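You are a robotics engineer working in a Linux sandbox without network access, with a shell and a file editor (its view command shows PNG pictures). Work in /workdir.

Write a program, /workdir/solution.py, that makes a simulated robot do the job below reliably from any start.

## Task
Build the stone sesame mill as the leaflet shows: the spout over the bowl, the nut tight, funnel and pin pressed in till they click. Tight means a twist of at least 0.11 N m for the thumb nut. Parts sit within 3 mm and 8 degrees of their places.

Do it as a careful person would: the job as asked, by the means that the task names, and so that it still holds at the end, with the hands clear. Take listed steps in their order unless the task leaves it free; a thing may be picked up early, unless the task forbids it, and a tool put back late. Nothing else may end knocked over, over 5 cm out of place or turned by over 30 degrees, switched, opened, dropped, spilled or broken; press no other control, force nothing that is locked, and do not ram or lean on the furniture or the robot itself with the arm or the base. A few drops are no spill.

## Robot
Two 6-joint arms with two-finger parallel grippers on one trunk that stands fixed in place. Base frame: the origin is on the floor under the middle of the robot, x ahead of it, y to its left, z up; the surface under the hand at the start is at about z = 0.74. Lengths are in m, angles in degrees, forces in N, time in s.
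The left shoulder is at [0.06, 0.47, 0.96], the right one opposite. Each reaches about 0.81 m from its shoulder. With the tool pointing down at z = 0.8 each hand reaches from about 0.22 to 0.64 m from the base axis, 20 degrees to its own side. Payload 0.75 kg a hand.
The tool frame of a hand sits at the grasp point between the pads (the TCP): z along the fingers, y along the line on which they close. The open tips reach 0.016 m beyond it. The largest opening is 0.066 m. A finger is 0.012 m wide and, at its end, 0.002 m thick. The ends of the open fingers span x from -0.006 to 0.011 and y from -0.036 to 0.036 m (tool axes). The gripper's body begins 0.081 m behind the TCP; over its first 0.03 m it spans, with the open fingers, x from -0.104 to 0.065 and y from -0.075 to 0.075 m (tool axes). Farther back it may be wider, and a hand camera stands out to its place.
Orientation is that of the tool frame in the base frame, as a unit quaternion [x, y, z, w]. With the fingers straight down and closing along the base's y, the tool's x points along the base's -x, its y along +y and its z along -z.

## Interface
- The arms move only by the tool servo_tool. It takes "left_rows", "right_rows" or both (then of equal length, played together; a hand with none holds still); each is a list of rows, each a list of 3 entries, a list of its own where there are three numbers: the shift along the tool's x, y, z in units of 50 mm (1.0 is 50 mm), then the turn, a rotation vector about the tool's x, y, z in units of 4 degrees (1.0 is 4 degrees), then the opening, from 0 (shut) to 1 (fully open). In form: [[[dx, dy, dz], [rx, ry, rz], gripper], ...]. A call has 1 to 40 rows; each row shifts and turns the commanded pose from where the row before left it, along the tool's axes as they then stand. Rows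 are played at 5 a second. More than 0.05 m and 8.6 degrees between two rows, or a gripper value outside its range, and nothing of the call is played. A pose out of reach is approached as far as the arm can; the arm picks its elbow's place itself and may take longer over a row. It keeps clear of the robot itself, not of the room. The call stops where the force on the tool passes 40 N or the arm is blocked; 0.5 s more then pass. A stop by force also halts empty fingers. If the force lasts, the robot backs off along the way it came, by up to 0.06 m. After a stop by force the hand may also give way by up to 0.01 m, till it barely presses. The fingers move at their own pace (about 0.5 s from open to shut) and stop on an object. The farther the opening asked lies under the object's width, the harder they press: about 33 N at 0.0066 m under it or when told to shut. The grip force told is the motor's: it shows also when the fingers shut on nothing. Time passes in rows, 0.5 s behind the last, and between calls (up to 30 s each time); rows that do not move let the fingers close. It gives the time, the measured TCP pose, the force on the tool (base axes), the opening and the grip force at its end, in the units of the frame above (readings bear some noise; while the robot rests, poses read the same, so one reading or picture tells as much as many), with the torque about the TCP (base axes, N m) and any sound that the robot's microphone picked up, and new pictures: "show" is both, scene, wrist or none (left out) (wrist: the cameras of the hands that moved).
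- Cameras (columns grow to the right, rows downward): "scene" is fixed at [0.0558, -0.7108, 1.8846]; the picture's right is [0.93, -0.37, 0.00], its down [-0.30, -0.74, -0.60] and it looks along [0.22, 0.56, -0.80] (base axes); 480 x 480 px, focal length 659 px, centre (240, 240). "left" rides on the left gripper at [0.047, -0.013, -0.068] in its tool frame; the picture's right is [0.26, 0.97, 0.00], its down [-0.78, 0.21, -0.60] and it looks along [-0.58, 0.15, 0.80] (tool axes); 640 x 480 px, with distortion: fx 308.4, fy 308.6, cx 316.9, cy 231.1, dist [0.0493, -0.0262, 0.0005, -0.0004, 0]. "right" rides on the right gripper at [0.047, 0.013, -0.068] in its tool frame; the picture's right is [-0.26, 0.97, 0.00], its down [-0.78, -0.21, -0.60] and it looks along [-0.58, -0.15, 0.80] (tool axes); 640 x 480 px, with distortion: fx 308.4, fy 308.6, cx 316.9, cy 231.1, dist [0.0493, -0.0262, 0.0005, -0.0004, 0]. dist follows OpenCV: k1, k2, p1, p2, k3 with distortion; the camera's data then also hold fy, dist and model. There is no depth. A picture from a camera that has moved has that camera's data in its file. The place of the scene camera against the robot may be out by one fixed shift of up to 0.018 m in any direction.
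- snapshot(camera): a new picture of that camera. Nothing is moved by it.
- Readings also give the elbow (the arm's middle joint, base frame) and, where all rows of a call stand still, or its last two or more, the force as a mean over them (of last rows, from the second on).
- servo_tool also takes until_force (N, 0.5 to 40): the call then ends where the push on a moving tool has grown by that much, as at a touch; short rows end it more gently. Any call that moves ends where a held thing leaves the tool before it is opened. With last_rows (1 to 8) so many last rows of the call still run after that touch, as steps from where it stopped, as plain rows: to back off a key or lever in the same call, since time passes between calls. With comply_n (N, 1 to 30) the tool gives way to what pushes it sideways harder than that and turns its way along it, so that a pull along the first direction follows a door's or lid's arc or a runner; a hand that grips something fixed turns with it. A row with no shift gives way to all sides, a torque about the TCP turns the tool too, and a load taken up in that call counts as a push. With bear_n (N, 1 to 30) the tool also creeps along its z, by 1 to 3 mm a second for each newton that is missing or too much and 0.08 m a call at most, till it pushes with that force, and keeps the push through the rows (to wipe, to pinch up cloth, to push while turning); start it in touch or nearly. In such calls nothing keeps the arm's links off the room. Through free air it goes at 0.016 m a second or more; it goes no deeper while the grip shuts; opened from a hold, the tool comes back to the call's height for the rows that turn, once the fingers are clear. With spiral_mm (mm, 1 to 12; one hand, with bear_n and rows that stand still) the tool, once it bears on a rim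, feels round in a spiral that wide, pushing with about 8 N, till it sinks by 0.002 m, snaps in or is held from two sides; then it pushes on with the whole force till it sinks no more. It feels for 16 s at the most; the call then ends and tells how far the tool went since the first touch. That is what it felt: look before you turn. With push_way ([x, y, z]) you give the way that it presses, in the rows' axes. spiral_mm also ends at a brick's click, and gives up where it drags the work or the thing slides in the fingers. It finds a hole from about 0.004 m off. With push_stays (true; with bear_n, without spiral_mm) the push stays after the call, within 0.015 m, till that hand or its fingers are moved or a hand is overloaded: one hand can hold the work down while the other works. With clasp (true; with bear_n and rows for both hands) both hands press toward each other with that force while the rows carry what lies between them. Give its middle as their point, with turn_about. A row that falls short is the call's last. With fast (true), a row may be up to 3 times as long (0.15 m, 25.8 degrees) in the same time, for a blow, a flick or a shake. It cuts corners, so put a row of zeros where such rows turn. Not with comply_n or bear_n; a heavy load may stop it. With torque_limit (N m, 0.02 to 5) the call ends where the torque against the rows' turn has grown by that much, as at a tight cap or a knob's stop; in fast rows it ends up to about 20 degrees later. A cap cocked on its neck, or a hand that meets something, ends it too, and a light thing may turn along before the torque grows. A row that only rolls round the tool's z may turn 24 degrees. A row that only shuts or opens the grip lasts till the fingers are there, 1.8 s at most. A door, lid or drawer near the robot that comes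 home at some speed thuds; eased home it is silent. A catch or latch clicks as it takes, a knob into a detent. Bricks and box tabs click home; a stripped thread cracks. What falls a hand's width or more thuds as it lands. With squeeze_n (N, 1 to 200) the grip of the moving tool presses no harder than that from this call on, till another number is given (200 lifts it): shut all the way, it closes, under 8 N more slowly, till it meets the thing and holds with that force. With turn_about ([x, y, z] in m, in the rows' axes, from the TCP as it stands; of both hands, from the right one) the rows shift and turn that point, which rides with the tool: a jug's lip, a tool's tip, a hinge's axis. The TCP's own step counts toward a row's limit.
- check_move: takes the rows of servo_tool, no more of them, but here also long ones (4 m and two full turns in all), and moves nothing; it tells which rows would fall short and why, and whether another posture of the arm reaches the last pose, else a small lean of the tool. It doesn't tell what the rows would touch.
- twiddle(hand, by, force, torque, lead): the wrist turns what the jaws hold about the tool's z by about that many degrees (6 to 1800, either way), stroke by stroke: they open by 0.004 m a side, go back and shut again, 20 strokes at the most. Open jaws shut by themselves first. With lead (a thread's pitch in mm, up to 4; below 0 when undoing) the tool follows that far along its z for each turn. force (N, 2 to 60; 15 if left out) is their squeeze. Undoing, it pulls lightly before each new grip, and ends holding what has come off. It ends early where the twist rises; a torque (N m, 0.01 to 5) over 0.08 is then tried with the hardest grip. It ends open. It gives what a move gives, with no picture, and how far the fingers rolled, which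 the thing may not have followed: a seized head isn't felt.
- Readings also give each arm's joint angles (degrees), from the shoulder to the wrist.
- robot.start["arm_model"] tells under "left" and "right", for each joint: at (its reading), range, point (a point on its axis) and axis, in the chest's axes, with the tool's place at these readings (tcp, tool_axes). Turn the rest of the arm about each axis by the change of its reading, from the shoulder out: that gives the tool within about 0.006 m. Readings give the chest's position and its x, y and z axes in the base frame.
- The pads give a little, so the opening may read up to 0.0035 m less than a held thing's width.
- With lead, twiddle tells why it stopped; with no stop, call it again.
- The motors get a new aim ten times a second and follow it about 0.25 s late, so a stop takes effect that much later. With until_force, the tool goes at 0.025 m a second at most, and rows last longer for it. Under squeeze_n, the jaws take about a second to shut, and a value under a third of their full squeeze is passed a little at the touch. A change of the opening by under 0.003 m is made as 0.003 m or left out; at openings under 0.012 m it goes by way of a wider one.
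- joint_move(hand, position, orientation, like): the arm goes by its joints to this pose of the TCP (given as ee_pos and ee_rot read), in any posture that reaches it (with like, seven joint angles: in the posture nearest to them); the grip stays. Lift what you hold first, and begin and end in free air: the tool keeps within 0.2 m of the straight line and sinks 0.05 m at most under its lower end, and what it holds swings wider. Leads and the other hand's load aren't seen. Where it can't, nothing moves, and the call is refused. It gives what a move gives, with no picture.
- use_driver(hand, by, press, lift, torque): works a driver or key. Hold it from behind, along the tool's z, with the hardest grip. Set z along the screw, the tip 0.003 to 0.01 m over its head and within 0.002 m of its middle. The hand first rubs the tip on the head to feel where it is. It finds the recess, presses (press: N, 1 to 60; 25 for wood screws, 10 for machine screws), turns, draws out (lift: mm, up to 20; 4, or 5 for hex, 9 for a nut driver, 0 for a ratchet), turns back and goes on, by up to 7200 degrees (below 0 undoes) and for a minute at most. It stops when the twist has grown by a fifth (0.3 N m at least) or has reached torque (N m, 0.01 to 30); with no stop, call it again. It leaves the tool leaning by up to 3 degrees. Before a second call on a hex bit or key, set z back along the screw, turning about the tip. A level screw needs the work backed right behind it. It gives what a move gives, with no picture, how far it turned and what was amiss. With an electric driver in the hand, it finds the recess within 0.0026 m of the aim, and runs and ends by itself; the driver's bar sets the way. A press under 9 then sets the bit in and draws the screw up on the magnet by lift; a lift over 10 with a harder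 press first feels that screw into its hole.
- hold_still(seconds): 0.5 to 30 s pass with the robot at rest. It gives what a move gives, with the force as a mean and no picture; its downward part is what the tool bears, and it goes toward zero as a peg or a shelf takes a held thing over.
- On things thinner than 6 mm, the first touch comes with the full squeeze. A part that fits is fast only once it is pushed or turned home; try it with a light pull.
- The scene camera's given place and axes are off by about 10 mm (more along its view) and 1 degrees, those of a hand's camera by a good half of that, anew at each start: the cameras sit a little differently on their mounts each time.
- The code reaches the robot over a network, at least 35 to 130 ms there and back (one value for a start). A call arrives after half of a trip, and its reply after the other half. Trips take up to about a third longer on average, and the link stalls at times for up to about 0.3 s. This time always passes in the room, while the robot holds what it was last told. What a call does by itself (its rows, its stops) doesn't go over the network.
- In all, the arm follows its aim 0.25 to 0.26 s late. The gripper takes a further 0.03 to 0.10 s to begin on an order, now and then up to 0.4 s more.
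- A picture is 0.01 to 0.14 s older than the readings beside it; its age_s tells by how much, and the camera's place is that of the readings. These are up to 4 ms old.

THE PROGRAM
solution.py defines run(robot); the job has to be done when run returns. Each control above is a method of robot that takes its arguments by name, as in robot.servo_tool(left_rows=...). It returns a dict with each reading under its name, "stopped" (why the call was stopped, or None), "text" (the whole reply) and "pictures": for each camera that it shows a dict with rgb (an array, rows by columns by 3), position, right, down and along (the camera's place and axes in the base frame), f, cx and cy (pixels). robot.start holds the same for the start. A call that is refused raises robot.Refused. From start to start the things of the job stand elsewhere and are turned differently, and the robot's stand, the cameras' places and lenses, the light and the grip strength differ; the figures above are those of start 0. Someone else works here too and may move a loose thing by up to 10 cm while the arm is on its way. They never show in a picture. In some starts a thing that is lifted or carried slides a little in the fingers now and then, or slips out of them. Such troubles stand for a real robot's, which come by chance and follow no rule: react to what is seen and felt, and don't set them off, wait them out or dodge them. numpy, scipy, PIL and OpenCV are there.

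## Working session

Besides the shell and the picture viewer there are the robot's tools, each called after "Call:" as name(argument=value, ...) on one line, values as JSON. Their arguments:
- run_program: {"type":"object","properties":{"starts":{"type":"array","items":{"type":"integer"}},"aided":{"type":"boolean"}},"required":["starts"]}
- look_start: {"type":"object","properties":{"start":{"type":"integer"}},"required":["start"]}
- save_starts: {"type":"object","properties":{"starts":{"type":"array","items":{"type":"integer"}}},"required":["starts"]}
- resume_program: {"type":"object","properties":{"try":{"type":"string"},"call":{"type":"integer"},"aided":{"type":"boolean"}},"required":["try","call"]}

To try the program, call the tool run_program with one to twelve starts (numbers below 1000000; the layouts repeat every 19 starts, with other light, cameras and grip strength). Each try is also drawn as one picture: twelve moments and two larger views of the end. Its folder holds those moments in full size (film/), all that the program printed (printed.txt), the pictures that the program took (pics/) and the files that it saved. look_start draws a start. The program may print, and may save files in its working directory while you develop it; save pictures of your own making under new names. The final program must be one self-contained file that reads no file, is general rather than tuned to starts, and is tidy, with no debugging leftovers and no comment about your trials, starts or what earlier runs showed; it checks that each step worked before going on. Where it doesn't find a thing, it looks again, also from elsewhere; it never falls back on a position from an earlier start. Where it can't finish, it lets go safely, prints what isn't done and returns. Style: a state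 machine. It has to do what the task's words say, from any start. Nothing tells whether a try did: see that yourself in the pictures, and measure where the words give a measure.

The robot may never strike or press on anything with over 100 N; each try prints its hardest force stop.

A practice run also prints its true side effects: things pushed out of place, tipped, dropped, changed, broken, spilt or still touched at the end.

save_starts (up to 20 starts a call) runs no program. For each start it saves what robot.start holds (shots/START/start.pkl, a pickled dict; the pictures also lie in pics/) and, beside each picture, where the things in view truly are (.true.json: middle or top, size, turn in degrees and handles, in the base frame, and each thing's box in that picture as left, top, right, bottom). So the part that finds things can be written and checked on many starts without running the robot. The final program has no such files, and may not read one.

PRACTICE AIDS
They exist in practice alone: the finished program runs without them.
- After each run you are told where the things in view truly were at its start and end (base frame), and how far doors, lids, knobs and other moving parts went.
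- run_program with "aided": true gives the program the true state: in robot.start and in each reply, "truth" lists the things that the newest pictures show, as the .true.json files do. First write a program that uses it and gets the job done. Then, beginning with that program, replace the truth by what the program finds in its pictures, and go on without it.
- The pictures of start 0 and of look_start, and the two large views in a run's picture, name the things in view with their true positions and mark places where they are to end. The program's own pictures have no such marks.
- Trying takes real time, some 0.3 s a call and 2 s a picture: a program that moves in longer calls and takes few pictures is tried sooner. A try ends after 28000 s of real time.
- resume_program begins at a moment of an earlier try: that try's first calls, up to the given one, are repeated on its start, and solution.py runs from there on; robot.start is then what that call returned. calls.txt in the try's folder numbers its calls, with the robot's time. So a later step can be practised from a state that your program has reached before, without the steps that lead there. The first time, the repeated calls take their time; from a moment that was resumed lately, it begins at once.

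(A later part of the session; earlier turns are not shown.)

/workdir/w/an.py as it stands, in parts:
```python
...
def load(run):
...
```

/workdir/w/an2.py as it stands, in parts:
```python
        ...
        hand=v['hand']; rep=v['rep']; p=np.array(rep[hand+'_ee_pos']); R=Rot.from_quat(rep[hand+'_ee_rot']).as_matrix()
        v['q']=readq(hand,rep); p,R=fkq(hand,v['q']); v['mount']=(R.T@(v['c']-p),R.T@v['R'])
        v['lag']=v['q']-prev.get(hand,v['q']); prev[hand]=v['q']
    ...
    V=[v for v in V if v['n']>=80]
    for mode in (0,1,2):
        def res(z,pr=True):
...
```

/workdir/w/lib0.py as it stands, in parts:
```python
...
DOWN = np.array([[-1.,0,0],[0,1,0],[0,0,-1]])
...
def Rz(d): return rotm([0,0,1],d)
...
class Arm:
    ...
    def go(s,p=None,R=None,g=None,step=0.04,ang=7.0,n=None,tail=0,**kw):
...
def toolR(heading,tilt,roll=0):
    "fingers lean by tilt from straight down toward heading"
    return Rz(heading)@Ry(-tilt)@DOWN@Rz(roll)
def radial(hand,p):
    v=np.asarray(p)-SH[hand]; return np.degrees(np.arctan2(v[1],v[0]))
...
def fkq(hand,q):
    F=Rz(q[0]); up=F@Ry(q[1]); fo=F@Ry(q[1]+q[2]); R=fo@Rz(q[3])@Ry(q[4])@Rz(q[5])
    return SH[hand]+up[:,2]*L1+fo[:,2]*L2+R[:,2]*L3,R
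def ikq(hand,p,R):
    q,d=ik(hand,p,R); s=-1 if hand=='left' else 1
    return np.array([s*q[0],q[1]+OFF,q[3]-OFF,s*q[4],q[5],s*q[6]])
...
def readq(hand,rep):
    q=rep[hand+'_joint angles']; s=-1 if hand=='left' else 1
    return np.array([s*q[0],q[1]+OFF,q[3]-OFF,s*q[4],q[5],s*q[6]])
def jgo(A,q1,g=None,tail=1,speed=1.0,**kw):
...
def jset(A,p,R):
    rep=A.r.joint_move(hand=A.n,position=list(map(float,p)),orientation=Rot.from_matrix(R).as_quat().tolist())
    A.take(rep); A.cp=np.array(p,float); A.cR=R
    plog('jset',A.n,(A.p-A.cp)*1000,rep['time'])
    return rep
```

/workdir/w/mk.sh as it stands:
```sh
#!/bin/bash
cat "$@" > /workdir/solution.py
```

```bash
cd /workdir; python3 -c "import matplotlib; print(matplotlib.__version__)"; tail -1 runs/008_start4/log.txt; cat > w/t.py <<'EOF'
exec(open('w/lib0.py').read())
log=pickle.load(open('runs/008_start4/log.pkl','rb'))
q0=log[0][1].copy(); q0[0]-=0.15
print(q0)
for j in (0,1,2,4,3):
    print('joint',j)
    S=[(q,ikq('right',r['right_ee_pos'],Rot.from_quat(r['right_ee_rot']).as_matrix()),readq('right',r),r) for k,q,r in log if k==j]
    print(' cmd ',' '.join('%5.2f'%(q[j]-q0[j]) for q,a,b,r in S))
    print(' read',' '.join('%5.2f'%(b[j]-q0[j]) for q,a,b,r in S))
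    if j in (1,2): print(' othr',' '.join('%5.2f'%(b[3-j]-q0[3-j]) for q,a,b,r in S))
for k,q,r in log[-9:]: print(r['time'],readq('right',r)-q,r['right_ee_pos'],r['right_force'])
EOF
python3 w/t.py
```

```text
/workdir/runs/008_start4 2 True
[ 19.4748  46.1153  63.1752   8.9875  41.6033 -17.1514]
joint 0
 cmd   0.15  0.30  0.45  0.60  0.75  0.90  1.05  1.20  1.05  0.90  0.75  0.60  0.45  0.30  0.15  0.00 -0.15 -0.30 -0.45 -0.60 -0.75 -0.90 -1.05 -1.20 -1.05 -0.90 -0.75 -0.60 -0.45 -0.30 -0.15  0.00  0.15  0.30  0.45  0.60  0.45  0.30  0.15  0.00
 read  0.13  0.13  0.13  0.43  0.53  0.63  0.93  1.13  1.13  1.13  0.93  0.83  0.63  0.53  0.33  0.13  0.03 -0.07 -0.27 -0.37 -0.47 -0.77 -0.87 -0.97 -1.07 -1.07 -0.87 -0.77 -0.67 -0.47 -0.27 -0.07  0.03  0.23  0.33  0.53  0.53  0.53  0.33  0.33
joint 1
 cmd   0.25  0.50  0.75  1.00  1.25  1.50  1.75  2.00  1.75  1.50  1.25  1.00  0.75  0.50  0.25  0.00 -0.25 -0.50 -0.75 -1.00 -1.25 -1.50 -1.75 -2.00 -1.75 -1.50 -1.25 -1.00 -0.75 -0.50 -0.25  0.00  0.25  0.50  0.75  1.00  0.75  0.50  0.25  0.00
 read  0.73  0.93  1.03  1.33  1.63  1.73  2.03  2.33  2.43  2.43  2.43  2.43  2.33  2.33  2.33  2.33  2.03  1.63  1.43  1.33  1.13  1.03  0.43  0.43  0.33  0.33  0.33  0.33  0.33  0.33  0.33  0.43  0.63  0.93  1.13  1.43  1.43  1.43  1.43  1.43
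 othr  0.57  0.57  0.57  0.57  0.57  0.57  0.57  0.57  0.57  0.57  0.47  0.47  0.37  0.37  0.37  0.27  0.17  0.17  0.17  0.17  0.17  0.17  0.07  0.07  0.07  0.17  0.17  0.27  0.47  0.47  0.47  0.47  0.47  0.47  0.47  0.37  0.37  0.27  0.27  0.27
joint 2
 cmd   0.25  0.50  0.75  1.00  1.25  1.50  1.75  2.00  1.75  1.50  1.25  1.00  0.75  0.50  0.25  0.00 -0.25 -0.50 -0.75 -1.00 -1.25 -1.50 -1.75 -2.00 -1.75 -1.50 -1.25 -1.00 -0.75 -0.50 -0.25  0.00  0.25  0.50  0.75  1.00  0.75  0.50  0.25  0.00
 read  0.37  0.47  0.57  1.27  1.67  1.67  1.67  1.97  1.97  1.97  1.47  1.47  1.37  1.17  0.57  0.57  0.47  0.27  0.07 -0.53 -0.63 -0.73 -1.23 -1.33 -1.33 -1.13 -1.13 -1.13 -0.53 -0.53 -0.13  0.17  0.17  0.57  0.87  1.07  1.07  1.07  0.97  0.67
 othr  1.43  1.43  1.33  1.33  1.33  1.33  1.33  1.33  1.33  1.33  1.33  1.33  1.33  1.33  1.33  1.33  1.33  1.33  1.33  1.33  1.33  1.23  1.23  1.23  1.23  1.23  1.23  1.23  1.23  1.23  1.23  1.23  1.23  1.23  1.23  1.23  1.23  1.23  1.23  1.23
joint 4
 cmd   0.15  0.30  0.45  0.60  0.75  0.90  1.05  1.20  1.05  0.90  0.75  0.60  0.45  0.30  0.15  0.00 -0.15 -0.30 -0.45 -0.60 -0.75 -0.90 -1.05 -1.20 -1.05 -0.90 -0.75 -0.60 -0.45 -0.30 -0.15  0.00  0.15  0.30  0.45  0.60  0.45  0.30  0.15  0.00
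 read -0.00  0.20  0.20  0.20  0.70  0.60  1.00  1.00  1.10  1.10  0.60  0.60  0.60  0.70  0.20  0.10  0.10  0.10  0.10  0.10 -0.00 -0.70 -0.70 -0.70 -0.70 -0.70 -0.60 -0.60 -0.60 -0.60 -0.40 -0.40  0.60  0.60  0.60  0.60  0.60  0.60  0.60  0.50
joint 3
 cmd   0.15  0.30  0.45  0.60  0.75  0.90  1.05  1.20  1.05  0.90  0.75  0.60  0.45  0.30  0.15  0.00 -0.15 -0.30 -0.45 -0.60 -0.75 -0.90 -1.05 -1.20 -1.05 -0.90 -0.75 -0.60 -0.45 -0.30 -0.15  0.00  0.15  0.30  0.45  0.60  0.45  0.30  0.15  0.00
 read -0.59  0.11  0.11  0.11  0.41  0.41  0.41  0.41  0.41  0.41  0.41  0.01  0.01  0.01 -0.29 -0.29 -0.79 -0.79 -0.79 -0.79 -0.79 -1.19 -1.19 -1.59 -1.59 -1.69 -1.09 -1.09 -1.09 -1.09 -0.29 -0.09 -0.09 -0.09 -0.09 -0.09 -0.09 -0.09 -0.09 -0.49
176.6 [ 0.1252  1.1347  0.1748 -0.4875  0.2967  0.3514] [0.617, -0.2511, 0.8868] [-4.6, -1.3, -0.8]
179.2 [ 0.1252  1.1347  0.1748 -0.4875  0.2967  0.3514] [0.6171, -0.2511, 0.887] [-2.9, -0.8, 0.0]
181.8 [ 0.1252  1.1347  0.0748 -0.4875  0.3967  0.3514] [0.6172, -0.251, 0.8871] [-2.9, -0.9, -0.7]
184.5 [ 0.1252  1.1347  0.0748 -0.5875  0.3967  0.3514] [0.6173, -0.251, 0.8873] [-2.1, -0.1, -0.7]
187.1 [ 0.1252  1.1347  0.0748 -0.5875  0.3967  0.3514] [0.6174, -0.251, 0.8871] [-1.8, -0.2, -0.5]
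189.7 [ 0.1252  1.1347  0.0748 -0.5875  0.3967  0.3514] [0.6174, -0.251, 0.8871] [-1.4, -0.9, -0.3]
192.3 [ 0.1252  1.1347  0.0748 -0.5875  0.3967  0.3514] [0.6175, -0.251, 0.8872] [-1.2, -0.4, 0.0]
195.0 [ 0.1252  1.1347  0.0748 -0.5875  0.3967  0.3514] [0.6175, -0.2509, 0.8872] [-1.5, 0.4, 0.2]
197.6 [ 0.1252  1.1347 -0.0252 -0.5875  0.3967  0.3514] [0.6175, -0.2509, 0.8872] [-1.0, -0.1, 0.2]Traceback (most recent call last):
  File "<string>", line 1, in <module>
    import matplotlib; print(matplotlib.__version__)
    ^^^^^^^^^^^^^^^^^
ModuleNotFoundError: No module named 'matplotlib'
```

```bash
cd /workdir; grep '^right' runs/008_start4/log.txt | sed -n '82,100p;122,140p' | sed 's/q \[[^]]*\] dq/dq/' | cut -c1-130
cat > w/e1.py <<'EOF'
def run(robot):
    L=Arm(robot,'left'); R=Arm(robot,'right')
    log=[]; rng=np.random.default_rng(0)
    jset(L,[0.30,0.40,1.0],DOWN); jset(R,[0.30,-0.40,1.0],DOWN)
    A=R
    p0=np.array([0.62,-0.25,0.90]); R0=toolR(radial(A.n,p0)+10,30)
    jgo(A,ikq(A.n,p0,R0))
    def rec(tag,p):
        log.append((tag,p.copy(),A.p.copy(),ikq(A.n,A.p,A.R)-ikq(A.n,A.cp,A.cR)))
    for n,tail in ((1,0),(3,0),(3,2),(10,0)):
        for i in range(8):
            p=p0+np.r_[rng.uniform(-0.003,0.003,2),0]
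            A.go(p+[0,0,0.03],R0,n=2); A.go(p,n=n,tail=tail); rec(('down',n,tail),p)
            for k in range(3):
                A.go(A.cp-[0,0,0.003],n=1); rec(('more',n,tail),A.cp)
    pickle.dump(log,open('log.pkl','wb'))
EOF
w/mk.sh w/lib0.py w/e1.py
```

```text
right 75.2 dq [ 0.11  1.37  0.14 -0.41  0.03  0.26] err [ -2.5  -0.6 -15.4] f [10.9  4.4  0.4] w 0.0659
right 76.1 dq [ 0.14  1.31  0.1  -0.1  -0.13  0.19] err [ -2.    0.5 -14.2] f [ 6.8  3.3 -1.1] w 0.0659
right 76.9 dq [ 0.1   1.32 -0.05 -0.03  0.01 -0.  ] err [ -1.7   0.4 -13.4] f [ 7.8  3.3 -0.7] w 0.0659
right 77.8 dq [ 0.08  1.37  0.35  0.06 -0.1  -0.08] err [ -3.4  -0.2 -16.3] f [11.4  3.7 -0.1] w 0.0659
right 78.6 dq [ 0.13  1.32  0.46 -0.12 -0.44  0.14] err [ -2.9  -0.1 -16.1] f [11.7  3.7  0.3] w 0.0659
right 79.5 dq [ 0.07  1.31  0.36 -0.2   0.04 -0.03] err [ -3.7  -1.  -16. ] f [-3.7 -1.9 -1.8] w 0.0659
right 80.3 dq [ 0.06  1.33  0.04 -0.21  0.1  -0.03] err [ -2.3  -0.6 -14.2] f [6.6 2.3 0.4] w 0.0659
right 81.1 dq [ 0.09  1.25  0.11 -0.21 -0.28  0.07] err [ -1.5  -0.2 -13.3] f [9.4 3.  0.9] w 0.0659
right 82.0 dq [ 0.09  1.26  0.36 -0.21 -0.29  0.07] err [ -2.7  -0.6 -15. ] f [-1.2 -0.5 -2. ] w 0.0659
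right 82.8 dq [ 0.08  1.3   0.55 -0.2  -0.   -0.  ] err [ -4.5  -1.2 -17. ] f [-8.  -2.4 -2.1] w 0.0659
right 83.6 dq [ 0.08  1.25  0.39 -0.26  0.32  0.04] err [ -4.5  -1.2 -16.1] f [-9.5 -2.6 -2.3] w 0.0659
right 84.5 dq [ 0.07  1.36  0.38 -0.72  0.33  0.69] err [ -4.3  -2.4 -17.3] f [-3.9 -2.3 -1. ] w 0.0659
right 85.3 dq [ 0.08  1.29  0.75 -0.36 -0.07  0.41] err [ -4.9  -1.8 -18.2] f [-1.7  0.3 -1.8] w 0.0659
right 86.2 dq [ 0.09  1.35  0.56 -0.42  0.18  0.5 ] err [ -4.8  -1.7 -18.2] f [-7.3 -2.5 -2.6] w 0.0659
right 87.0 dq [ 0.08  1.33  0.34 -0.44  0.45  0.4 ] err [ -4.5  -1.6 -16.9] f [-6.5 -2.3 -1.7] w 0.0659
right 87.8 dq [ 0.1   1.29  0.62 -0.25  0.1   0.25] err [ -4.8  -1.2 -17.8] f [-1.1 -1.1 -1.6] w 0.0659
right 88.7 dq [ 0.1   1.26  0.8  -0.26  0.09  0.27] err [ -5.5  -1.5 -18.7] f [-7.9 -1.8 -3.1] w 0.0659
right 89.5 dq [ 0.1   1.25  0.85 -0.41  0.06  0.22] err [ -5.5  -1.8 -18.9] f [-6.7 -2.8 -4.4] w 0.0659
right 90.3 dq [ 0.04  1.25  0.86 -0.1   0.07  0.11] err [ -5.5  -1.7 -19. ] f [-3.3 -1.1 -2.5] w 0.0659
right 109.2 dq [ 0.19  1.2   0.68 -0.51 -0.17  0.61] err [ -4.4  -0.8 -17. ] f [-5.3 -2.  -2.5] w 0.0659
right 110.1 dq [ 0.19  1.16  0.69 -0.52 -0.29  0.62] err [ -4.   -0.7 -16.4] f [ 2.7  1.9 -1.4] w 0.0659
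right 110.9 dq [ 0.17  1.12  0.74 -0.51 -0.43  0.59] err [ -3.6  -0.8 -16. ] f [-0.4  0.6 -1.1] w 0.0659
right 111.8 dq [ 0.16  1.16  0.69 -0.47 -0.46  0.45] err [ -3.4  -0.8 -16.1] f [-1.1 -0.4 -1.1] w 0.0659
right 112.7 dq [ 0.14  1.11  0.74 -0.49 -0.24  0.5 ] err [ -4.1  -1.2 -16.2] f [-0.4 -0.3 -0.7] w 0.0659
right 113.5 dq [ 0.15  1.12  0.68 -0.5  -0.34  0.52] err [ -3.6  -1.  -15.7] f [ 1.7  1.  -0.4] w 0.0659
right 114.3 dq [ 0.14  1.14  0.67 -0.2  -0.25  0.39] err [ -4.   -0.4 -15.9] f [-8.5 -2.9 -1.3] w 0.0659
right 115.2 dq [ 0.13  1.16  0.57 -0.2  -0.22  0.4 ] err [ -3.7  -0.4 -15.5] f [-5.1 -2.3 -1.9] w 0.0659
right 116.0 dq [ 0.14  1.17  0.52 -0.22 -0.02  0.42] err [ -4.   -0.4 -15.6] f [-6.5 -0.8 -2.1] w 0.0659
right 116.9 dq [ 0.13  1.16  0.52 -0.21  0.14  0.41] err [ -4.5  -0.6 -15.7] f [-7.  -1.7 -1.9] w 0.0659
right 117.7 dq [ 0.19  1.12  0.56 -0.41 -0.21  0.63] err [ -3.6  -0.3 -15.2] f [7.4 2.3 0.1] w 0.0659
right 118.6 dq [ 0.13  1.13  0.55 -0.18 -0.03  0.33] err [ -4.1  -0.4 -15.4] f [7.3 3.5 0.4] w 0.0659
right 119.4 dq [ 0.13  1.12  0.54 -0.18  0.13  0.33] err [ -4.5  -0.5 -15.6] f [-5.5 -2.3 -1.1] w 0.0659
right 120.2 dq [ 0.09  1.1   0.48 -0.17  0.37  0.3 ] err [ -4.8  -0.9 -15.3] f [-9.6 -3.4 -1.7] w 0.0659
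right 121.1 dq [ 0.1   1.12  0.31 -0.16 -0.06  0.31] err [ -2.8  -0.3 -13.8] f [8.3 2.5 0. ] w 0.0659
right 121.9 dq [ 0.13  1.09  0.39 -0.31 -0.06  0.3 ] err [ -3.1  -0.4 -14. ] f [7.  2.9 1.5] w 0.0659
right 122.8 dq [ 0.12  1.09  0.41 -0.3   0.07  0.28] err [ -3.5  -0.6 -14.4] f [-2.4 -0.6  0.1] w 0.0659
right 123.6 dq [ 0.12  1.1   0.37 -0.27  0.26  0.16] err [ -4.   -0.6 -14.5] f [-4.1 -1.2 -0.3] w 0.0659
right 124.5 dq [ 0.13  1.12  0.32 -0.28  0.45  0.18] err [ -4.3  -0.6 -14.7] f [-9.5 -3.5 -1.2] w 0.0659
```

Call:
run_program(starts=[4], aided=true)

```text
start 4: the program ran to its end; ended at 173 s after 163 calls; force stops 0; side effects: none; picture: runs/009_start4/film.png
truly, at the start (base frame, m): mill base middle [0.454, 0.062, 0.826], turned -99.0 degrees; sesame bowl middle [0.372, -0.397, 0.757], turned -169.0 degrees; catch pan middle [0.385, 0.338, 0.756], turned -8.0 degrees; furrowed millstone middle [0.629, 0.502, 0.764], turned 23.0 degrees; runner stone middle [0.549, 0.312, 0.769], turned -92.0 degrees; brass collar middle [0.324, 0.107, 0.746], turned 102.0 degrees; wooden grip middle [0.432, -0.309, 0.771], turned -22.0 degrees; thumb nut middle [0.336, -0.139, 0.756], turned -48.0 degrees; copper funnel middle [0.361, -0.225, 0.76], turned -111.0 degrees; handle pin middle [0.411, -0.151, 0.756], turned -120.0 degrees; mill fittings board middle [0.449, -0.208, 0.751], turned -92.0 degrees; millstone board middle [0.476, 0.377, 0.744], turned -92.0 degrees
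truly, at the end (base frame, m): mill base middle [0.454, 0.062, 0.826], turned -99.0 degrees; sesame bowl middle [0.372, -0.397, 0.757], turned -169.0 degrees; catch pan middle [0.385, 0.338, 0.756], turned -8.0 degrees; furrowed millstone middle [0.629, 0.502, 0.764], turned 23.0 degrees; runner stone middle [0.549, 0.312, 0.769], turned -92.0 degrees; brass collar middle [0.324, 0.107, 0.746], turned 102.0 degrees; wooden grip middle [0.432, -0.309, 0.771], turned -22.0 degrees; thumb nut middle [0.336, -0.139, 0.756], turned -48.0 degrees; copper funnel middle [0.361, -0.225, 0.76], turned -111.0 degrees; handle pin middle [0.411, -0.151, 0.756], turned -120.0 degrees; mill fittings board middle [0.449, -0.208, 0.751], turned -92.0 degrees; millstone board middle [0.476, 0.377, 0.744], turned -92.0 degrees; sesame mill leaflet middle [0.764, 0.068, 0.873], turned -87.0 degrees
```

```bash
cd /workdir; cat > w/t.py <<'EOF'
exec(open('w/lib0.py').read())
log=pickle.load(open('runs/009_start4/log.pkl','rb'))
np.set_printoptions(precision=1)
for i in range(0,len(log),4):
    print(log[i][0][1:],*[(Rz(19.5).T@(l[2]-l[1]))*1000 for l in log[i:i+4]],log[i][3])
EOF
python3 w/t.py
```

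```text
(1, 0) [-2.7  0.1 -4.6] [-2.1 -0.  -4.1] [-1.7  0.1 -4.6] [-2.3 -0.1 -5. ] [ 0.   0.3  0.1 -0.3  0.5  0.4]
(1, 0) [-2.2  0.3 -4.5] [-1.9  0.6 -4.8] [-1.7  0.5 -4.2] [-2.2  0.5 -4.1] [ 0.   0.4 -0.  -0.1  0.6  0.1]
(1, 0) [-2.1 -2.2 -4.7] [-1.4 -2.  -5.2] [-1.6 -1.5 -4.3] [-1.3 -1.9 -4.8] [-0.2  0.4 -0.  -0.1  0.6  0. ]
(1, 0) [-1.8 -0.9 -4.6] [-1.4 -1.2 -4.5] [-2.2 -1.4 -5.4] [-1.7 -1.2 -4.8] [-0.1  0.4 -0.1 -0.1  0.5  0.1]
(1, 0) [-2.5 -1.4 -3.9] [-1.7 -1.3 -3.7] [-1.  -1.  -4.2] [-1.4 -1.2 -5.2] [-0.1  0.2  0.  -0.2  0.7  0.2]
(1, 0) [-1.5  1.1 -5.4] [-1.8  1.1 -6. ] [-1.2  0.8 -4.2] [-1.5  0.8 -4.4] [ 0.1  0.5 -0.2 -0.1  0.6  0.1]
(1, 0) [-2.   0.5 -4.8] [-2.5  0.7 -4.6] [-2.2  0.7 -4.4] [-1.6  0.5 -4.5] [ 0.1  0.4 -0.1 -0.3  0.6  0.3]
(1, 0) [-2.5 -0.8 -3.9] [-2.3 -0.5 -4.4] [-2.1 -0.6 -5.8] [-2.  -0.8 -5.4] [-0.   0.2  0.2 -0.2  0.5  0.3]
(3, 0) [-1.6 -1.4 -6. ] [-1.6 -1.7 -5.8] [-1.4 -1.5 -5.6] [-1.3 -1.2 -5.4] [-0.1  0.6 -0.1 -0.1  0.5  0.1]
(3, 0) [-1.6 -1.8 -5.9] [-1.4 -1.7 -5.9] [-1.2 -1.7 -5.8] [-1.3 -1.6 -5.1] [-0.2  0.5  0.   0.1  0.4 -0.1]
(3, 0) [-1.2 -0.3 -5.4] [-1.8 -0.3 -5.3] [-1.5 -0.2 -6.2] [-0.8 -0.5 -6. ] [ 0.   0.5 -0.2 -0.2  0.5  0.2]
(3, 0) [-1.1 -1.2 -5.9] [-1.1 -1.4 -5.5] [-1.1 -1.3 -5.6] [-1.  -1.4 -5.9] [-0.1  0.7 -0.3 -0.2  0.6  0.2]
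(3, 0) [-1.9  0.3 -5.4] [-1.5  0.4 -4.9] [-1.5  0.1 -5.3] [-1.4  0.3 -4.6] [ 0.   0.4  0.1 -0.1  0.3  0.2]
(3, 0) [-1.3 -0.8 -6. ] [-1.9 -0.5 -6.2] [-2.  -0.4 -6.3] [-2.1 -0.5 -5.4] [-0.   0.6 -0.1 -0.2  0.4  0.2]
(3, 0) [-1.  -0.3 -6.2] [-1.5 -0.3 -5.7] [-1.2 -0.5 -6.2] [-1.8 -0.2 -5.3] [-0.1  0.7 -0.3  0.   0.6  0. ]
(3, 0) [-0.3  1.  -6.5] [-0.9  0.9 -6.7] [-1.1  0.9 -5.9] [-0.5  0.9 -5.9] [ 0.1  0.9 -0.5 -0.   0.6  0. ]
(3, 2) [-2.1 -0.4 -6.2] [-1.9  0.  -6.8] [-1.5 -0.1 -6.4] [-2.  -0.4 -6.5] [-0.   0.5  0.  -0.2  0.4  0.1]
(3, 2) [ 0.1  0.8 -6. ] [-0.1  0.8 -5.3] [-0.4  0.7 -5.6] [-0.8  0.7 -5.9] [ 0.1  0.9 -0.7 -0.1  0.8  0. ]
(3, 2) [-0.9 -2.  -7.2] [-1.4 -2.1 -8.1] [-0.7 -2.  -6.2] [-0.9 -2.  -6.5] [-0.2  0.7 -0.1 -0.1  0.3 -0. ]
(3, 2) [ 0.2  1.1 -7.5] [ 0.1  1.  -6.7] [-0.4  0.6 -6.7] [-0.5  0.8 -6.5] [ 0.1  1.  -0.5 -0.   0.4  0. ]
(3, 2) [-0.9 -0.  -7.2] [-1.1  0.  -6.6] [-1.1  0.3 -6.8] [-1.2  0.2 -6.8] [ 0.   0.8 -0.3 -0.2  0.5  0.2]
(3, 2) [-0.6 -0.  -6.5] [-0.3  0.1 -6.1] [-1.1 -0.1 -6.9] [-0.5 -0.2 -6. ] [-0.   0.7 -0.3 -0.   0.4  0. ]
(3, 2) [-1.2 -2.  -7.5] [-0.9 -2.2 -7.2] [-0.8 -2.1 -6.7] [-0.4 -1.5 -6.3] [-0.2  0.7 -0.  -0.   0.2 -0. ]
(3, 2) [-1.  -0.4 -7.2] [-0.9 -0.3 -7.5] [-0.8 -0.4 -6.9] [-0.9 -0.2 -7.2] [-0.   0.7 -0.1 -0.2  0.2  0.2]
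(10, 0) [-0.9 -1.9 -7.7] [-0.3 -1.7 -7.1] [-0.8 -1.4 -7.5] [-0.3 -1.4 -7.1] [-0.2  0.8 -0.2 -0.1  0.4  0. ]
(10, 0) [-1.2  1.5 -8.4] [-0.5  1.4 -7.5] [-1.2  1.  -6.7] [-1.   0.9 -7.4] [ 0.1  0.8 -0.1 -0.   0.2  0. ]
(10, 0) [-0.6  1.3 -7.5] [-0.9  1.2 -7.4] [-0.9  1.3 -7.1] [-0.1  1.3 -7.2] [ 0.1  0.9 -0.3 -0.   0.4  0. ]
(10, 0) [-0.2 -0.9 -6.7] [-0.5 -0.8 -7.1] [ 0.3 -1.  -7.2] [-0.  -0.9 -8.6] [-0.1  0.8 -0.4 -0.2  0.4  0.2]
(10, 0) [-0.6 -1.3 -8.4] [-0.4 -1.2 -7.3] [-0.1 -1.2 -7.1] [-0.1 -1.  -7. ] [-0.1  0.9 -0.2 -0.1  0.1  0.1]
(10, 0) [-0.4  1.4 -7.3] [-0.9  1.3 -6.8] [-0.5  1.2 -8.6] [-0.8  1.4 -7.3] [ 0.1  0.9 -0.4 -0.1  0.5  0.1]
(10, 0) [-0.8  0.9 -7.4] [-0.8  0.7 -7.4] [-1.7  0.7 -7.9] [-1.5  0.6 -6.8] [ 0.1  0.8 -0.3 -0.3  0.4  0.3]
(10, 0) [-1.6 -0.7 -8.2] [-1.1 -0.8 -7.4] [-1.  -0.7 -7. ] [-1.1 -0.8 -7.4] [-0.   0.7  0.  -0.1  0.2  0.2]
```

```bash
cd /workdir
cat > w/t.py <<'EOF'
exec(open('w/lib0.py').read())
for s in (13,2):
  log=pickle.load(open(f'runs/007_start{s}/log.pkl','rb'))
  for hand in ('left','right'):
    D=[];M=[];C=[];RM=[]
    for h,q,cp,a,b in log[1:]:
        if h!=hand: continue
        p=np.array(a[hand+'_ee_pos']); R=Rot.from_quat(a[hand+'_ee_rot']).as_matrix(); P=b['pictures'][hand]
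        pf,Rf=fkq(hand,readq(hand,a)); D.append(np.r_[(p-pf)*1000,np.degrees(Rot.from_matrix(R@Rf.T).as_rotvec())])
        M.append(R.T@(P['position']-p)*1000); C.append(a['chest position']); RM.append(R.T@np.array([P['right'],P['down'],P['along']]).T)
    print(hand,np.mean(D,0),np.std(D,0)); print('  ',np.mean(M,0),np.std(M,0),np.std(C,0))
    if s==13: print(np.array(M)[:6]); print(np.mean(RM,0))
print(b.keys(), P.keys())
for s in range(0,19,3):
    S=pickle.load(open(f'shots/{s}/start.pkl','rb'))
    for hand in ('left','right'):
        p=np.array(S[hand+'_ee_pos']); R=Rot.from_quat(S[hand+'_ee_rot']).as_matrix(); P=S['pictures'][hand]
        print(s,hand,p,R.T@(P['position']-p)*1000,P['f'],P['cx'],P['cy'],P['dist'][:2])
EOF
python3 w/t.py
```

```text
left [-0.0304  0.1118 -0.0699 -0.0157 -0.0359  0.0562] [0.2226 0.2104 0.1845 0.0452 0.0608 0.0597]
   [ 48.2924 -12.9525 -68.7251] [0.4377 0.8938 0.2254] [0. 0. 0.]
[[ 48.8196 -13.423  -68.692 ]
 [ 48.6112 -13.8669 -68.3309]
 [ 48.5056 -13.0178 -68.9492]
 [ 47.676  -13.9088 -68.7395]
 [ 47.2323 -13.6097 -68.1743]
 [ 48.4588 -13.3285 -68.8969]]
[[ 0.2557 -0.776  -0.5765]
 [ 0.9668  0.205   0.1528]
 [-0.0004 -0.5965  0.8027]]
right [-0.0507  0.0037 -0.0156  0.046  -0.0282 -0.0506] [0.2617 0.217  0.2671 0.0601 0.0604 0.0662]
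   [ 47.3349  12.4181 -67.3577] [0.2303 0.2443 0.1725] [0. 0. 0.]
[[ 46.9355  12.7843 -67.607 ]
 [ 47.1036  12.4865 -67.3337]
 [ 47.5117  12.6901 -67.3606]
 [ 47.1486  12.646  -67.4121]
 [ 47.2981  12.4198 -67.3348]
 [ 47.1067  12.2499 -67.5388]]
[[-0.2564 -0.7752 -0.5773]
 [ 0.9666 -0.2059 -0.1528]
 [-0.0004 -0.5972  0.8021]]
left [-0.0774 -0.0291  0.0563 -0.0369 -0.0238  0.0252] [0.2147 0.2713 0.2733 0.069  0.0704 0.0665]
   [ 46.5172 -11.5806 -68.4795] [0.767  1.07   0.3872] [0. 0. 0.]
right [ 0.0013 -0.013   0.0642  0.0441 -0.0307 -0.0652] [0.2141 0.2174 0.2726 0.0556 0.0731 0.075 ]
   [ 47.9681  12.5101 -67.298 ] [0.2146 0.3062 0.2955] [0. 0. 0.]
dict_keys(['stopped', 'text', 'taken', 'truth', 'pictures']) dict_keys(['position', 'right', 'down', 'along', 'f', 'cx', 'cy', 'fy', 'dist', 'model', 'age_s', 'rgb'])
0 left [0.3712 0.1913 1.0193] [ 48.2341 -14.2993 -69.0663] 308.4 316.9 231.1 [ 0.0493 -0.0262]
0 right [ 0.3334 -0.1129  0.9936] [ 47.2193  12.946  -67.1174] 308.4 316.9 231.1 [ 0.0493 -0.0262]
3 left [0.3184 0.153  1.0538] [ 47.9416 -10.8669 -68.458 ] 308.4 316.9 231.1 [ 0.0493 -0.0262]
3 right [ 0.3236 -0.1406  1.0551] [ 47.1628  12.5078 -67.2516] 308.4 316.9 231.1 [ 0.0493 -0.0262]
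6 left [0.3147 0.1614 1.0864] [ 48.5288 -11.1307 -68.8758] 308.4 316.9 231.1 [ 0.0493 -0.0262]
6 right [ 0.3355 -0.1075  1.0139] [ 47.2242  11.9796 -67.1784] 308.4 316.9 231.1 [ 0.0493 -0.0262]
9 left [0.3264 0.1347 1.0535] [ 46.4359 -12.0619 -68.3874] 308.4 316.9 231.1 [ 0.0493 -0.0262]
9 right [ 0.2732 -0.092   1.0783] [ 47.3534  12.1819 -67.1668] 308.4 316.9 231.1 [ 0.0493 -0.0262]
12 left [0.3825 0.2264 0.9952] [ 49.1378 -13.246  -68.6264] 308.4 316.9 231.1 [ 0.0493 -0.0262]
12 right [ 0.4005 -0.1128  0.9638] [ 47.1318  12.8058 -67.2688] 308.4 316.9 231.1 [ 0.0493 -0.0262]
15 left [0.3439 0.078  1.0309] [ 47.6662 -13.7591 -68.6889] 308.4 316.9 231.1 [ 0.0493 -0.0262]
15 right [ 0.2594 -0.1271  1.0761] [ 47.7875  12.7803 -67.3767] 308.4 316.9 231.1 [ 0.0493 -0.0262]
18 left [0.3438 0.0769 1.0042] [ 47.0424 -11.1609 -68.6706] 308.4 316.9 231.1 [ 0.0493 -0.0262]
18 right [ 0.362  -0.2081  1.0492] [ 47.0186  11.9196 -66.5545] 308.4 316.9 231.1 [ 0.0493 -0.0262]
```

```bash
cd /workdir; cat > w/t.py <<'EOF'
exec(open('w/lib0.py').read())
for s in (13,2,7):
  log=pickle.load(open(f'runs/007_start{s}/log.pkl','rb'))
  for hand in ('left','right'):
    A=[];y=[]
    for h,q,cp,a,b in log[1:]:
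        if h!=hand: continue
        p=np.array(a[hand+'_ee_pos']); R=Rot.from_quat(a[hand+'_ee_rot']).as_matrix(); P=b['pictures'][hand]
        A.append(np.c_[R,np.eye(3)]); y.append((P['position']-p)*1000)
    A=np.vstack(A);y=np.concatenate(y); x=np.linalg.lstsq(A,y,rcond=None)[0]; print(s,hand,x,(A@x-y).std())
EOF
python3 w/t.py
sed -e "s/v\['mount'\]=(R.T@(v\['c'\]-p),R.T@v\['R'\])/v['mount']=(np.array([0.0472,0.0125*(1 if hand=='right' else -1),-0.0673]),R.T@v['R'])/" -e 's/for mode in (0,1,2)/for mode in (0,)/' w/an2.py > w/an3.py; python3 w/an3.py runs/007_start13 runs/007_start2 runs/007_start7 | grep -A2 rms
```

```text
13 left [ 47.511  -12.5838 -67.8313  -1.4024   0.064    0.7429] 0.14601518591293353
13 right [ 47.6105  12.6229 -67.7132   0.4178   0.1746  -0.33  ] 0.1557631594791838
2 left [ 47.5526 -12.6191 -67.8228   1.7107   0.791    0.9128] 0.16239398580732275
2 right [ 47.4726  12.5917 -67.8957  -0.2186  -0.4684  -0.6601] 0.21110130145967831
7 left [ 47.5473 -12.6182 -67.7402   1.7674  -0.3235   0.9114] 0.15076015988129102
7 right [ 47.4886  12.6049 -67.7843  -0.4065  -0.1666  -0.524 ] 0.17154093140814836
runs/007_start13 0 rms mm [0.31 0.36 0.47] deg [0.04 0.06 0.05] gauge [ 0.17 -0.2  -0.52  2.37 -7.69  8.29 -1.44]
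    dq [-0.94  0.22 -0.23  0.76 -1.57 -2.46] cam [-4.7 -2.4 -6.6  0.1  0.1  0.5] [-0.  0. -0. -0. -0.  0. -0. -0.]
    dq [-0.5   0.08  0.07 -0.35  0.37  1.48] cam [-1.5  2.2 -3.   0.2 -0.2 -0.6] [0. 0. 0. 0. 0. 0. 0. 0.]
runs/007_start2 0 rms mm [0.45 0.36 0.48] deg [0.06 0.08 0.05] gauge [-0.21 -1.83 -0.53  9.81  3.38  2.88  0.22]
    dq [-1.26 -0.09  0.32  4.42 -0.92  2.98] cam [-0.3  6.1  2.7  0.1  0.5 -2. ] [ 0.  0. -0.  0.  0. -0.  0.  0.]
    dq [ 1.16  0.23 -0.45 -1.97 -1.83  0.74] cam [ 3.2  0.6 -1.6  0.4  0.   0.9] [0. 0. 0. 0. 0. 0. 0. 0.]
runs/007_start7 0 rms mm [0.3  0.23 0.43] deg [0.04 0.07 0.04] gauge [-0.52  0.43 -0.2  -0.76 -4.84 -3.42  1.35]
    dq [ 1.52  0.15  0.06 -5.2  -0.09  2.12] cam [-2.8  5.3 -1.7 -0.2 -0.4 -1.6] [-0.  0.  0.  0.  0. -0. -0. -0.]
    dq [ 0.75  0.37 -0.01 -2.94  0.57 -0.74] cam [ 6.3  0.7 -4.5  0.4  0.1  0. ] [0. 0. 0. 0. 0. 0. 0. 0.]
```

```bash
cd /workdir; mkdir -p src; cat > src/00_head.py <<'EOF'
"""Builds the stone sesame mill.

Lengths are in metres and angles in degrees. Poses are in the robot's base frame
unless a name says otherwise.
"""
import itertools
from dataclasses import dataclass, field, replace

import cv2
import numpy as np
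from scipy import ndimage
from scipy.spatial.transform import Rotation

MM = 0.001
UP = np.array([0.0, 0.0, 1.0])


class Trouble(Exception):
    """A step did not go as planned; the state machine decides what follows."""


EOF
cat > src/10_geom.py <<'EOF'
# ---------------------------------------------------------------- geometry

def unit(v):
    v = np.asarray(v, float)
    return v / np.maximum(np.linalg.norm(v, axis=-1, keepdims=True), 1e-12)


def turn(rotation_vector):
    return cv2.Rodrigues(np.radians(np.asarray(rotation_vector, float)))[0]


def turn_of(matrix):
    return Rotation.from_matrix(matrix).as_rotvec(degrees=True)


def about_y(angle):
    c, s = np.cos(np.radians(angle)), np.sin(np.radians(angle))
    return np.array([[c, 0, s], [0, 1, 0], [-s, 0, c]])


def about_z(angle):
    c, s = np.cos(np.radians(angle)), np.sin(np.radians(angle))
    return np.array([[c, -s, 0], [s, c, 0], [0, 0, 1]])


def bearing(v):
    return np.degrees(np.arctan2(v[1], v[0]))


def wrapped(angle, period=360.0):
    return (angle + period / 2) % period - period / 2


def angle_between(a, b):
    return np.degrees(np.arccos(np.clip(unit(a) @ unit(b), -1, 1)))


def swing(a, b):
    """The shortest rotation that takes direction a to direction b."""
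    axis = np.cross(a, b)
    if np.linalg.norm(axis) < 1e-9:
        axis = np.cross(a, [0.6, 0.8, 0.0])
    return turn(unit(axis) * angle_between(a, b))


@dataclass(frozen=True)
class Pose:
    p: np.ndarray
    R: np.ndarray

    def __matmul__(self, other):
        return Pose(self.p + self.R @ other.p, self.R @ other.R)

    @property
    def axis(self):
        return self.R[:, 2]

    def inverse(self):
        return Pose(-self.R.T @ self.p, self.R.T)

    def place(self, points):
        return np.asarray(points, float) @ self.R.T + self.p

    def local(self, points):
        return (np.asarray(points, float) - self.p) @ self.R

    def moved(self, shift):
        return Pose(self.p + shift, self.R)

    def turned(self, rotation, pivot):
        return Pose(pivot + rotation @ (self.p - pivot), rotation @ self.R)

    def toward(self, other, share):
        return Pose(self.p + share * (other.p - self.p), turn(share * turn_of(other.R @ self.R.T)) @ self.R)


def upright(position, yaw=0.0):
    return Pose(np.array(position, float), about_z(yaw))


def leaning(heading, lean):
    """Tool axes whose fingers lean from straight down toward a heading, the camera behind them."""
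    return about_z(heading) @ about_y(180.0 - lean)


# ---------------------------------------------------------------- arm kinematics
# Joint vectors: waist, upper arm from upright, elbow bend, forearm roll, wrist pitch, wrist roll.

SHOULDER = {"left": np.array([0.06, 0.47, 0.96]), "right": np.array([0.06, -0.47, 0.96])}
UPPER_ARM, FOREARM, HAND = 0.3059, 0.3000, 0.1997
JOINT_LOW = np.array([-120.0, -70.0, 17.0, -160.0, 14.0, -168.0])
JOINT_HIGH = np.array([120.0, 78.0, 158.0, 160.0, 120.0, 168.0])


def forward(side, q):
    waist = about_z(q[0])
    upper, lower = waist @ about_y(q[1]), waist @ about_y(q[1] + q[2])
    tool = lower @ about_z(q[3]) @ about_y(q[4]) @ about_z(q[5])
    return Pose(SHOULDER[side] + UPPER_ARM * upper[:, 2] + FOREARM * lower[:, 2] + HAND * tool[:, 2], tool)


def inverse(side, pose):
    wrist = pose.p - HAND * pose.axis - SHOULDER[side]
    bend = np.arccos(np.clip((wrist @ wrist - UPPER_ARM ** 2 - FOREARM ** 2) / (2 * UPPER_ARM * FOREARM), -1, 1))
    lift = (np.arctan2(np.hypot(wrist[0], wrist[1]), wrist[2])
            - np.arctan2(FOREARM * np.sin(bend), UPPER_ARM + FOREARM * np.cos(bend)))
    waist = bearing(wrist)
    rest = (about_z(waist) @ about_y(np.degrees(lift + bend))).T @ pose.R
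    return np.r_[waist, np.degrees([lift, bend, np.arctan2(rest[1, 2], rest[0, 2]),
                                    np.arccos(np.clip(rest[2, 2], -1, 1)), np.arctan2(rest[2, 1], -rest[2, 0])])]


def joint_margin(q):
    """Degrees to the nearest limit, singular wrist or stretched elbow."""
    return min((q - JOINT_LOW).min(), (JOINT_HIGH - q).min())


EOF
cat > src/20_arm.py <<'EOF'
# ---------------------------------------------------------------- one arm

FULL_OPENING = 0.066
CAMERA_PLACE = {"left": np.array([0.0475, -0.0126, -0.0678]), "right": np.array([0.0475, 0.0126, -0.0678])}
SAG = np.array([0.0, 0.9, 0.4, 0.0, 0.0, 0.0])


def camera_axes(picture):
    axes = np.array([picture["right"], picture["down"], picture["along"]]).T
    return Rotation.from_matrix(axes).as_matrix()


class Arm:
    """Moves one arm in true coordinates.

    `errors` holds six joint offsets, the camera's shift (mm) and turn on its mount, and
    the shoulder's shift (mm). `aim` is the commanded joint vector, `q` the one read.
    """

    def __init__(self, robot, side):
        self.robot, self.side = robot, side
        self.errors = np.zeros(15)
        self.opening = FULL_OPENING
        self.read(robot.start)
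        self.aim = self.q.copy()
        picture, tool = robot.start["pictures"][side], forward(side, self.q)
        self.mount = Pose(CAMERA_PLACE[side], tool.R.T @ camera_axes(picture))
        self.picture_shift = picture["position"] - tool.place(self.mount.p)

    def read(self, reply):
        self.reply = reply
        rotation = Rotation.from_quat(reply[self.side + "_ee_rot"]).as_matrix()
        self.q = inverse(self.side, Pose(np.array(reply[self.side + "_ee_pos"]), rotation))
        self.width = reply[self.side + "_gripper_width"]
        self.force = np.array(reply[self.side + "_force"])

    def tool_at(self, q, errors=None):
        errors = self.errors if errors is None else errors
        return forward(self.side, q + errors[:6]).moved(errors[12:] * MM)

    def camera_mount(self, errors=None):
        errors = self.errors if errors is None else errors
        return Pose(self.mount.p + errors[6:9] * MM, turn(errors[9:12]) @ self.mount.R)

    def joints_for(self, pose):
        return inverse(self.side, pose.moved(-self.errors[12:] * MM)) - self.errors[:6]

    @property
    def pose(self):
        return self.tool_at(self.q)

    def snapshot(self):
        return View(self, self.robot.snapshot(camera=self.side)["pictures"][self.side])

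    def play(self, postures, opening=None, rest=0, **options):
        """Sends one row for each joint vector, then `rest` rows that stand still."""
        if opening is not None:
            self.opening = float(np.clip(opening, 0.0, FULL_OPENING))
        postures = list(postures) + [postures[-1] if len(postures) else self.aim] * rest
        for first in range(0, len(postures), 40):
            batch = postures[first:first + 40]
            poses = [forward(self.side, q) for q in [self.aim] + batch]
            steps = [a.inverse() @ b for a, b in zip(poses, poses[1:])]
            rows = [[(s.p / 0.05).tolist(), (turn_of(s.R) / 4).tolist(), self.opening / FULL_OPENING] for s in steps]
            self.read(self.robot.servo_tool(**{self.side + "_rows": rows}, **options))
            self.aim = batch[-1].copy()
            if self.reply["stopped"] or "out of reach" in self.reply["text"]:
                self.aim = self.q - SAG
                return False
        return True

    def between(self, start, goal, pace=1.0):
        """Joint vectors on the straight way in joint space, close enough together to be rows."""
        for count in itertools.count(1):
            postures = [start + (goal - start) * k / count for k in range(count + 1)]
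            poses = [forward(self.side, q) for q in postures]
            if all(np.linalg.norm(b.p - a.p) < 0.045 * pace and np.linalg.norm(turn_of(a.R.T @ b.R)) < 8.0 * pace
                   for a, b in zip(poses, poses[1:])):
                return postures[1:]

    def anchor(self):
        """Makes the commanded pose known again after a call that changed it."""
        pose = forward(self.side, self.aim)
        self.read(self.robot.joint_move(hand=self.side, position=pose.p.tolist(),
                                        orientation=Rotation.from_matrix(pose.R).as_quat().tolist()))


EOF
cat > src/30_view.py <<'EOF'
# ---------------------------------------------------------------- pictures

class View:
    """A hand camera's picture with the lens distortion removed, and where it was taken."""

    def __init__(self, arm, picture):
        self.arm, self.width = arm, arm.width
        self.K = np.array([[picture["f"], 0, picture["cx"] - 0.5], [0, picture["fy"], picture["cy"] - 0.5], [0, 0, 1]])
        maps = cv2.initUndistortRectifyMap(self.K, np.array(picture["dist"]), None, self.K,
                                           picture["rgb"].shape[1::-1], cv2.CV_32FC1)
        self.rgb = cv2.remap(np.ascontiguousarray(picture["rgb"]), *maps, cv2.INTER_CUBIC,
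                             borderMode=cv2.BORDER_REPLICATE)
        given = Pose(picture["position"] - arm.picture_shift, camera_axes(picture))
        self.q = inverse(arm.side, given @ arm.mount.inverse())

    @property
    def tool(self):
        return self.arm.tool_at(self.q)

    @property
    def camera(self):
        return self.tool @ self.arm.camera_mount()

    def pixels(self, in_camera):
        depth = np.maximum(in_camera[..., 2:], 0.005)
        return in_camera[..., :2] / depth * self.K.diagonal()[:2] + self.K[:2, 2]

    def project(self, points):
        return self.pixels(self.camera.local(points))


EOF
cat > w/dev.py <<'EOF'
import pickle, time, os, json
np.set_printoptions(precision=4, suppress=True, linewidth=170)
def plog(*a):
    with open('log.txt','a') as f: print(*a,file=f)
TRUTH={}
class Tap:
    "counts calls and keeps the truth"
    def __init__(s,robot):
        s.r=robot; s.start=robot.start; s.Refused=robot.Refused; s.n=0; s.note(robot.start); s.pics=[]
    def note(s,rep):
        for t in rep.get('truth',[]) or []: TRUTH[t['name']]=t
    def __getattr__(s,name):
        f=getattr(s.r,name)
        def call(**kw):
            rep=f(**kw); s.n+=1; s.note(rep)
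            t=rep.get('text','')
            odd=[l for l in t.split('\n') if not l.startswith(('left_','right_','chest','time','taken')) and 'joints allow' not in l]
            if odd or rep.get('stopped'): plog('   call',s.n,name,'stopped:',rep.get('stopped'),odd)
            return rep
        return call
def strip(arm):
    a=object.__new__(Arm); a.__dict__.update({k:v for k,v in arm.__dict__.items() if k not in('robot','reply')}); return a
def dumpviews(name,arms,views,**extra):
    A={a.side:{k:v for k,v in a.__dict__.items() if k not in('robot','reply','mount')}|{'mount':(a.mount.p,a.mount.R)} for a in arms}
    V=[dict(side=v.arm.side,K=v.K,rgb=cv2.imencode('.png',v.rgb)[1],q=v.q,width=v.width) for v in views]
    pickle.dump(dict(arms=A,views=V,truth=dict(TRUTH),**extra),open(name,'wb'))
def loadviews(name):
    D=pickle.load(open(name,'rb')); arms={}
    for s,d in D['arms'].items():
        a=object.__new__(Arm); a.__dict__.update(d); a.mount=Pose(*d['mount']); arms[s]=a
    V=[]
    for d in D['views']:
        v=object.__new__(View); v.arm=arms[d['side']]; v.K=d['K']; v.rgb=cv2.imdecode(d['rgb'],1); v.q=d['q']; v.width=d['width']; V.append(v)
    return arms,V,D
EOF
cat > w/e1.py <<'EOF'
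def run(robot):
    robot=Tap(robot); arms=[Arm(robot,s) for s in('left','right')]; views=[]
    for A in arms:
        sg=1 if A.side=='left' else -1
        A.play(A.between(A.aim,A.joints_for(Pose(np.array([0.35,0.3*sg,1.05]),leaning(0,0)))))
    for A in arms:
        sg=1 if A.side=='left' else -1
        A.play(A.between(A.aim,A.joints_for(Pose(np.array([0.64,0.36*sg,1.02]),leaning(0,60)))))
        for w in (0.066,0.05,0.035,0.02,0.0):
            A.play([],opening=w,rest=5); views.append(A.snapshot())
    dumpviews('v.pkl',arms,views)
EOF
w/mk.sh src/*.py w/dev.py w/e1.py
```

```text
(no output)
```

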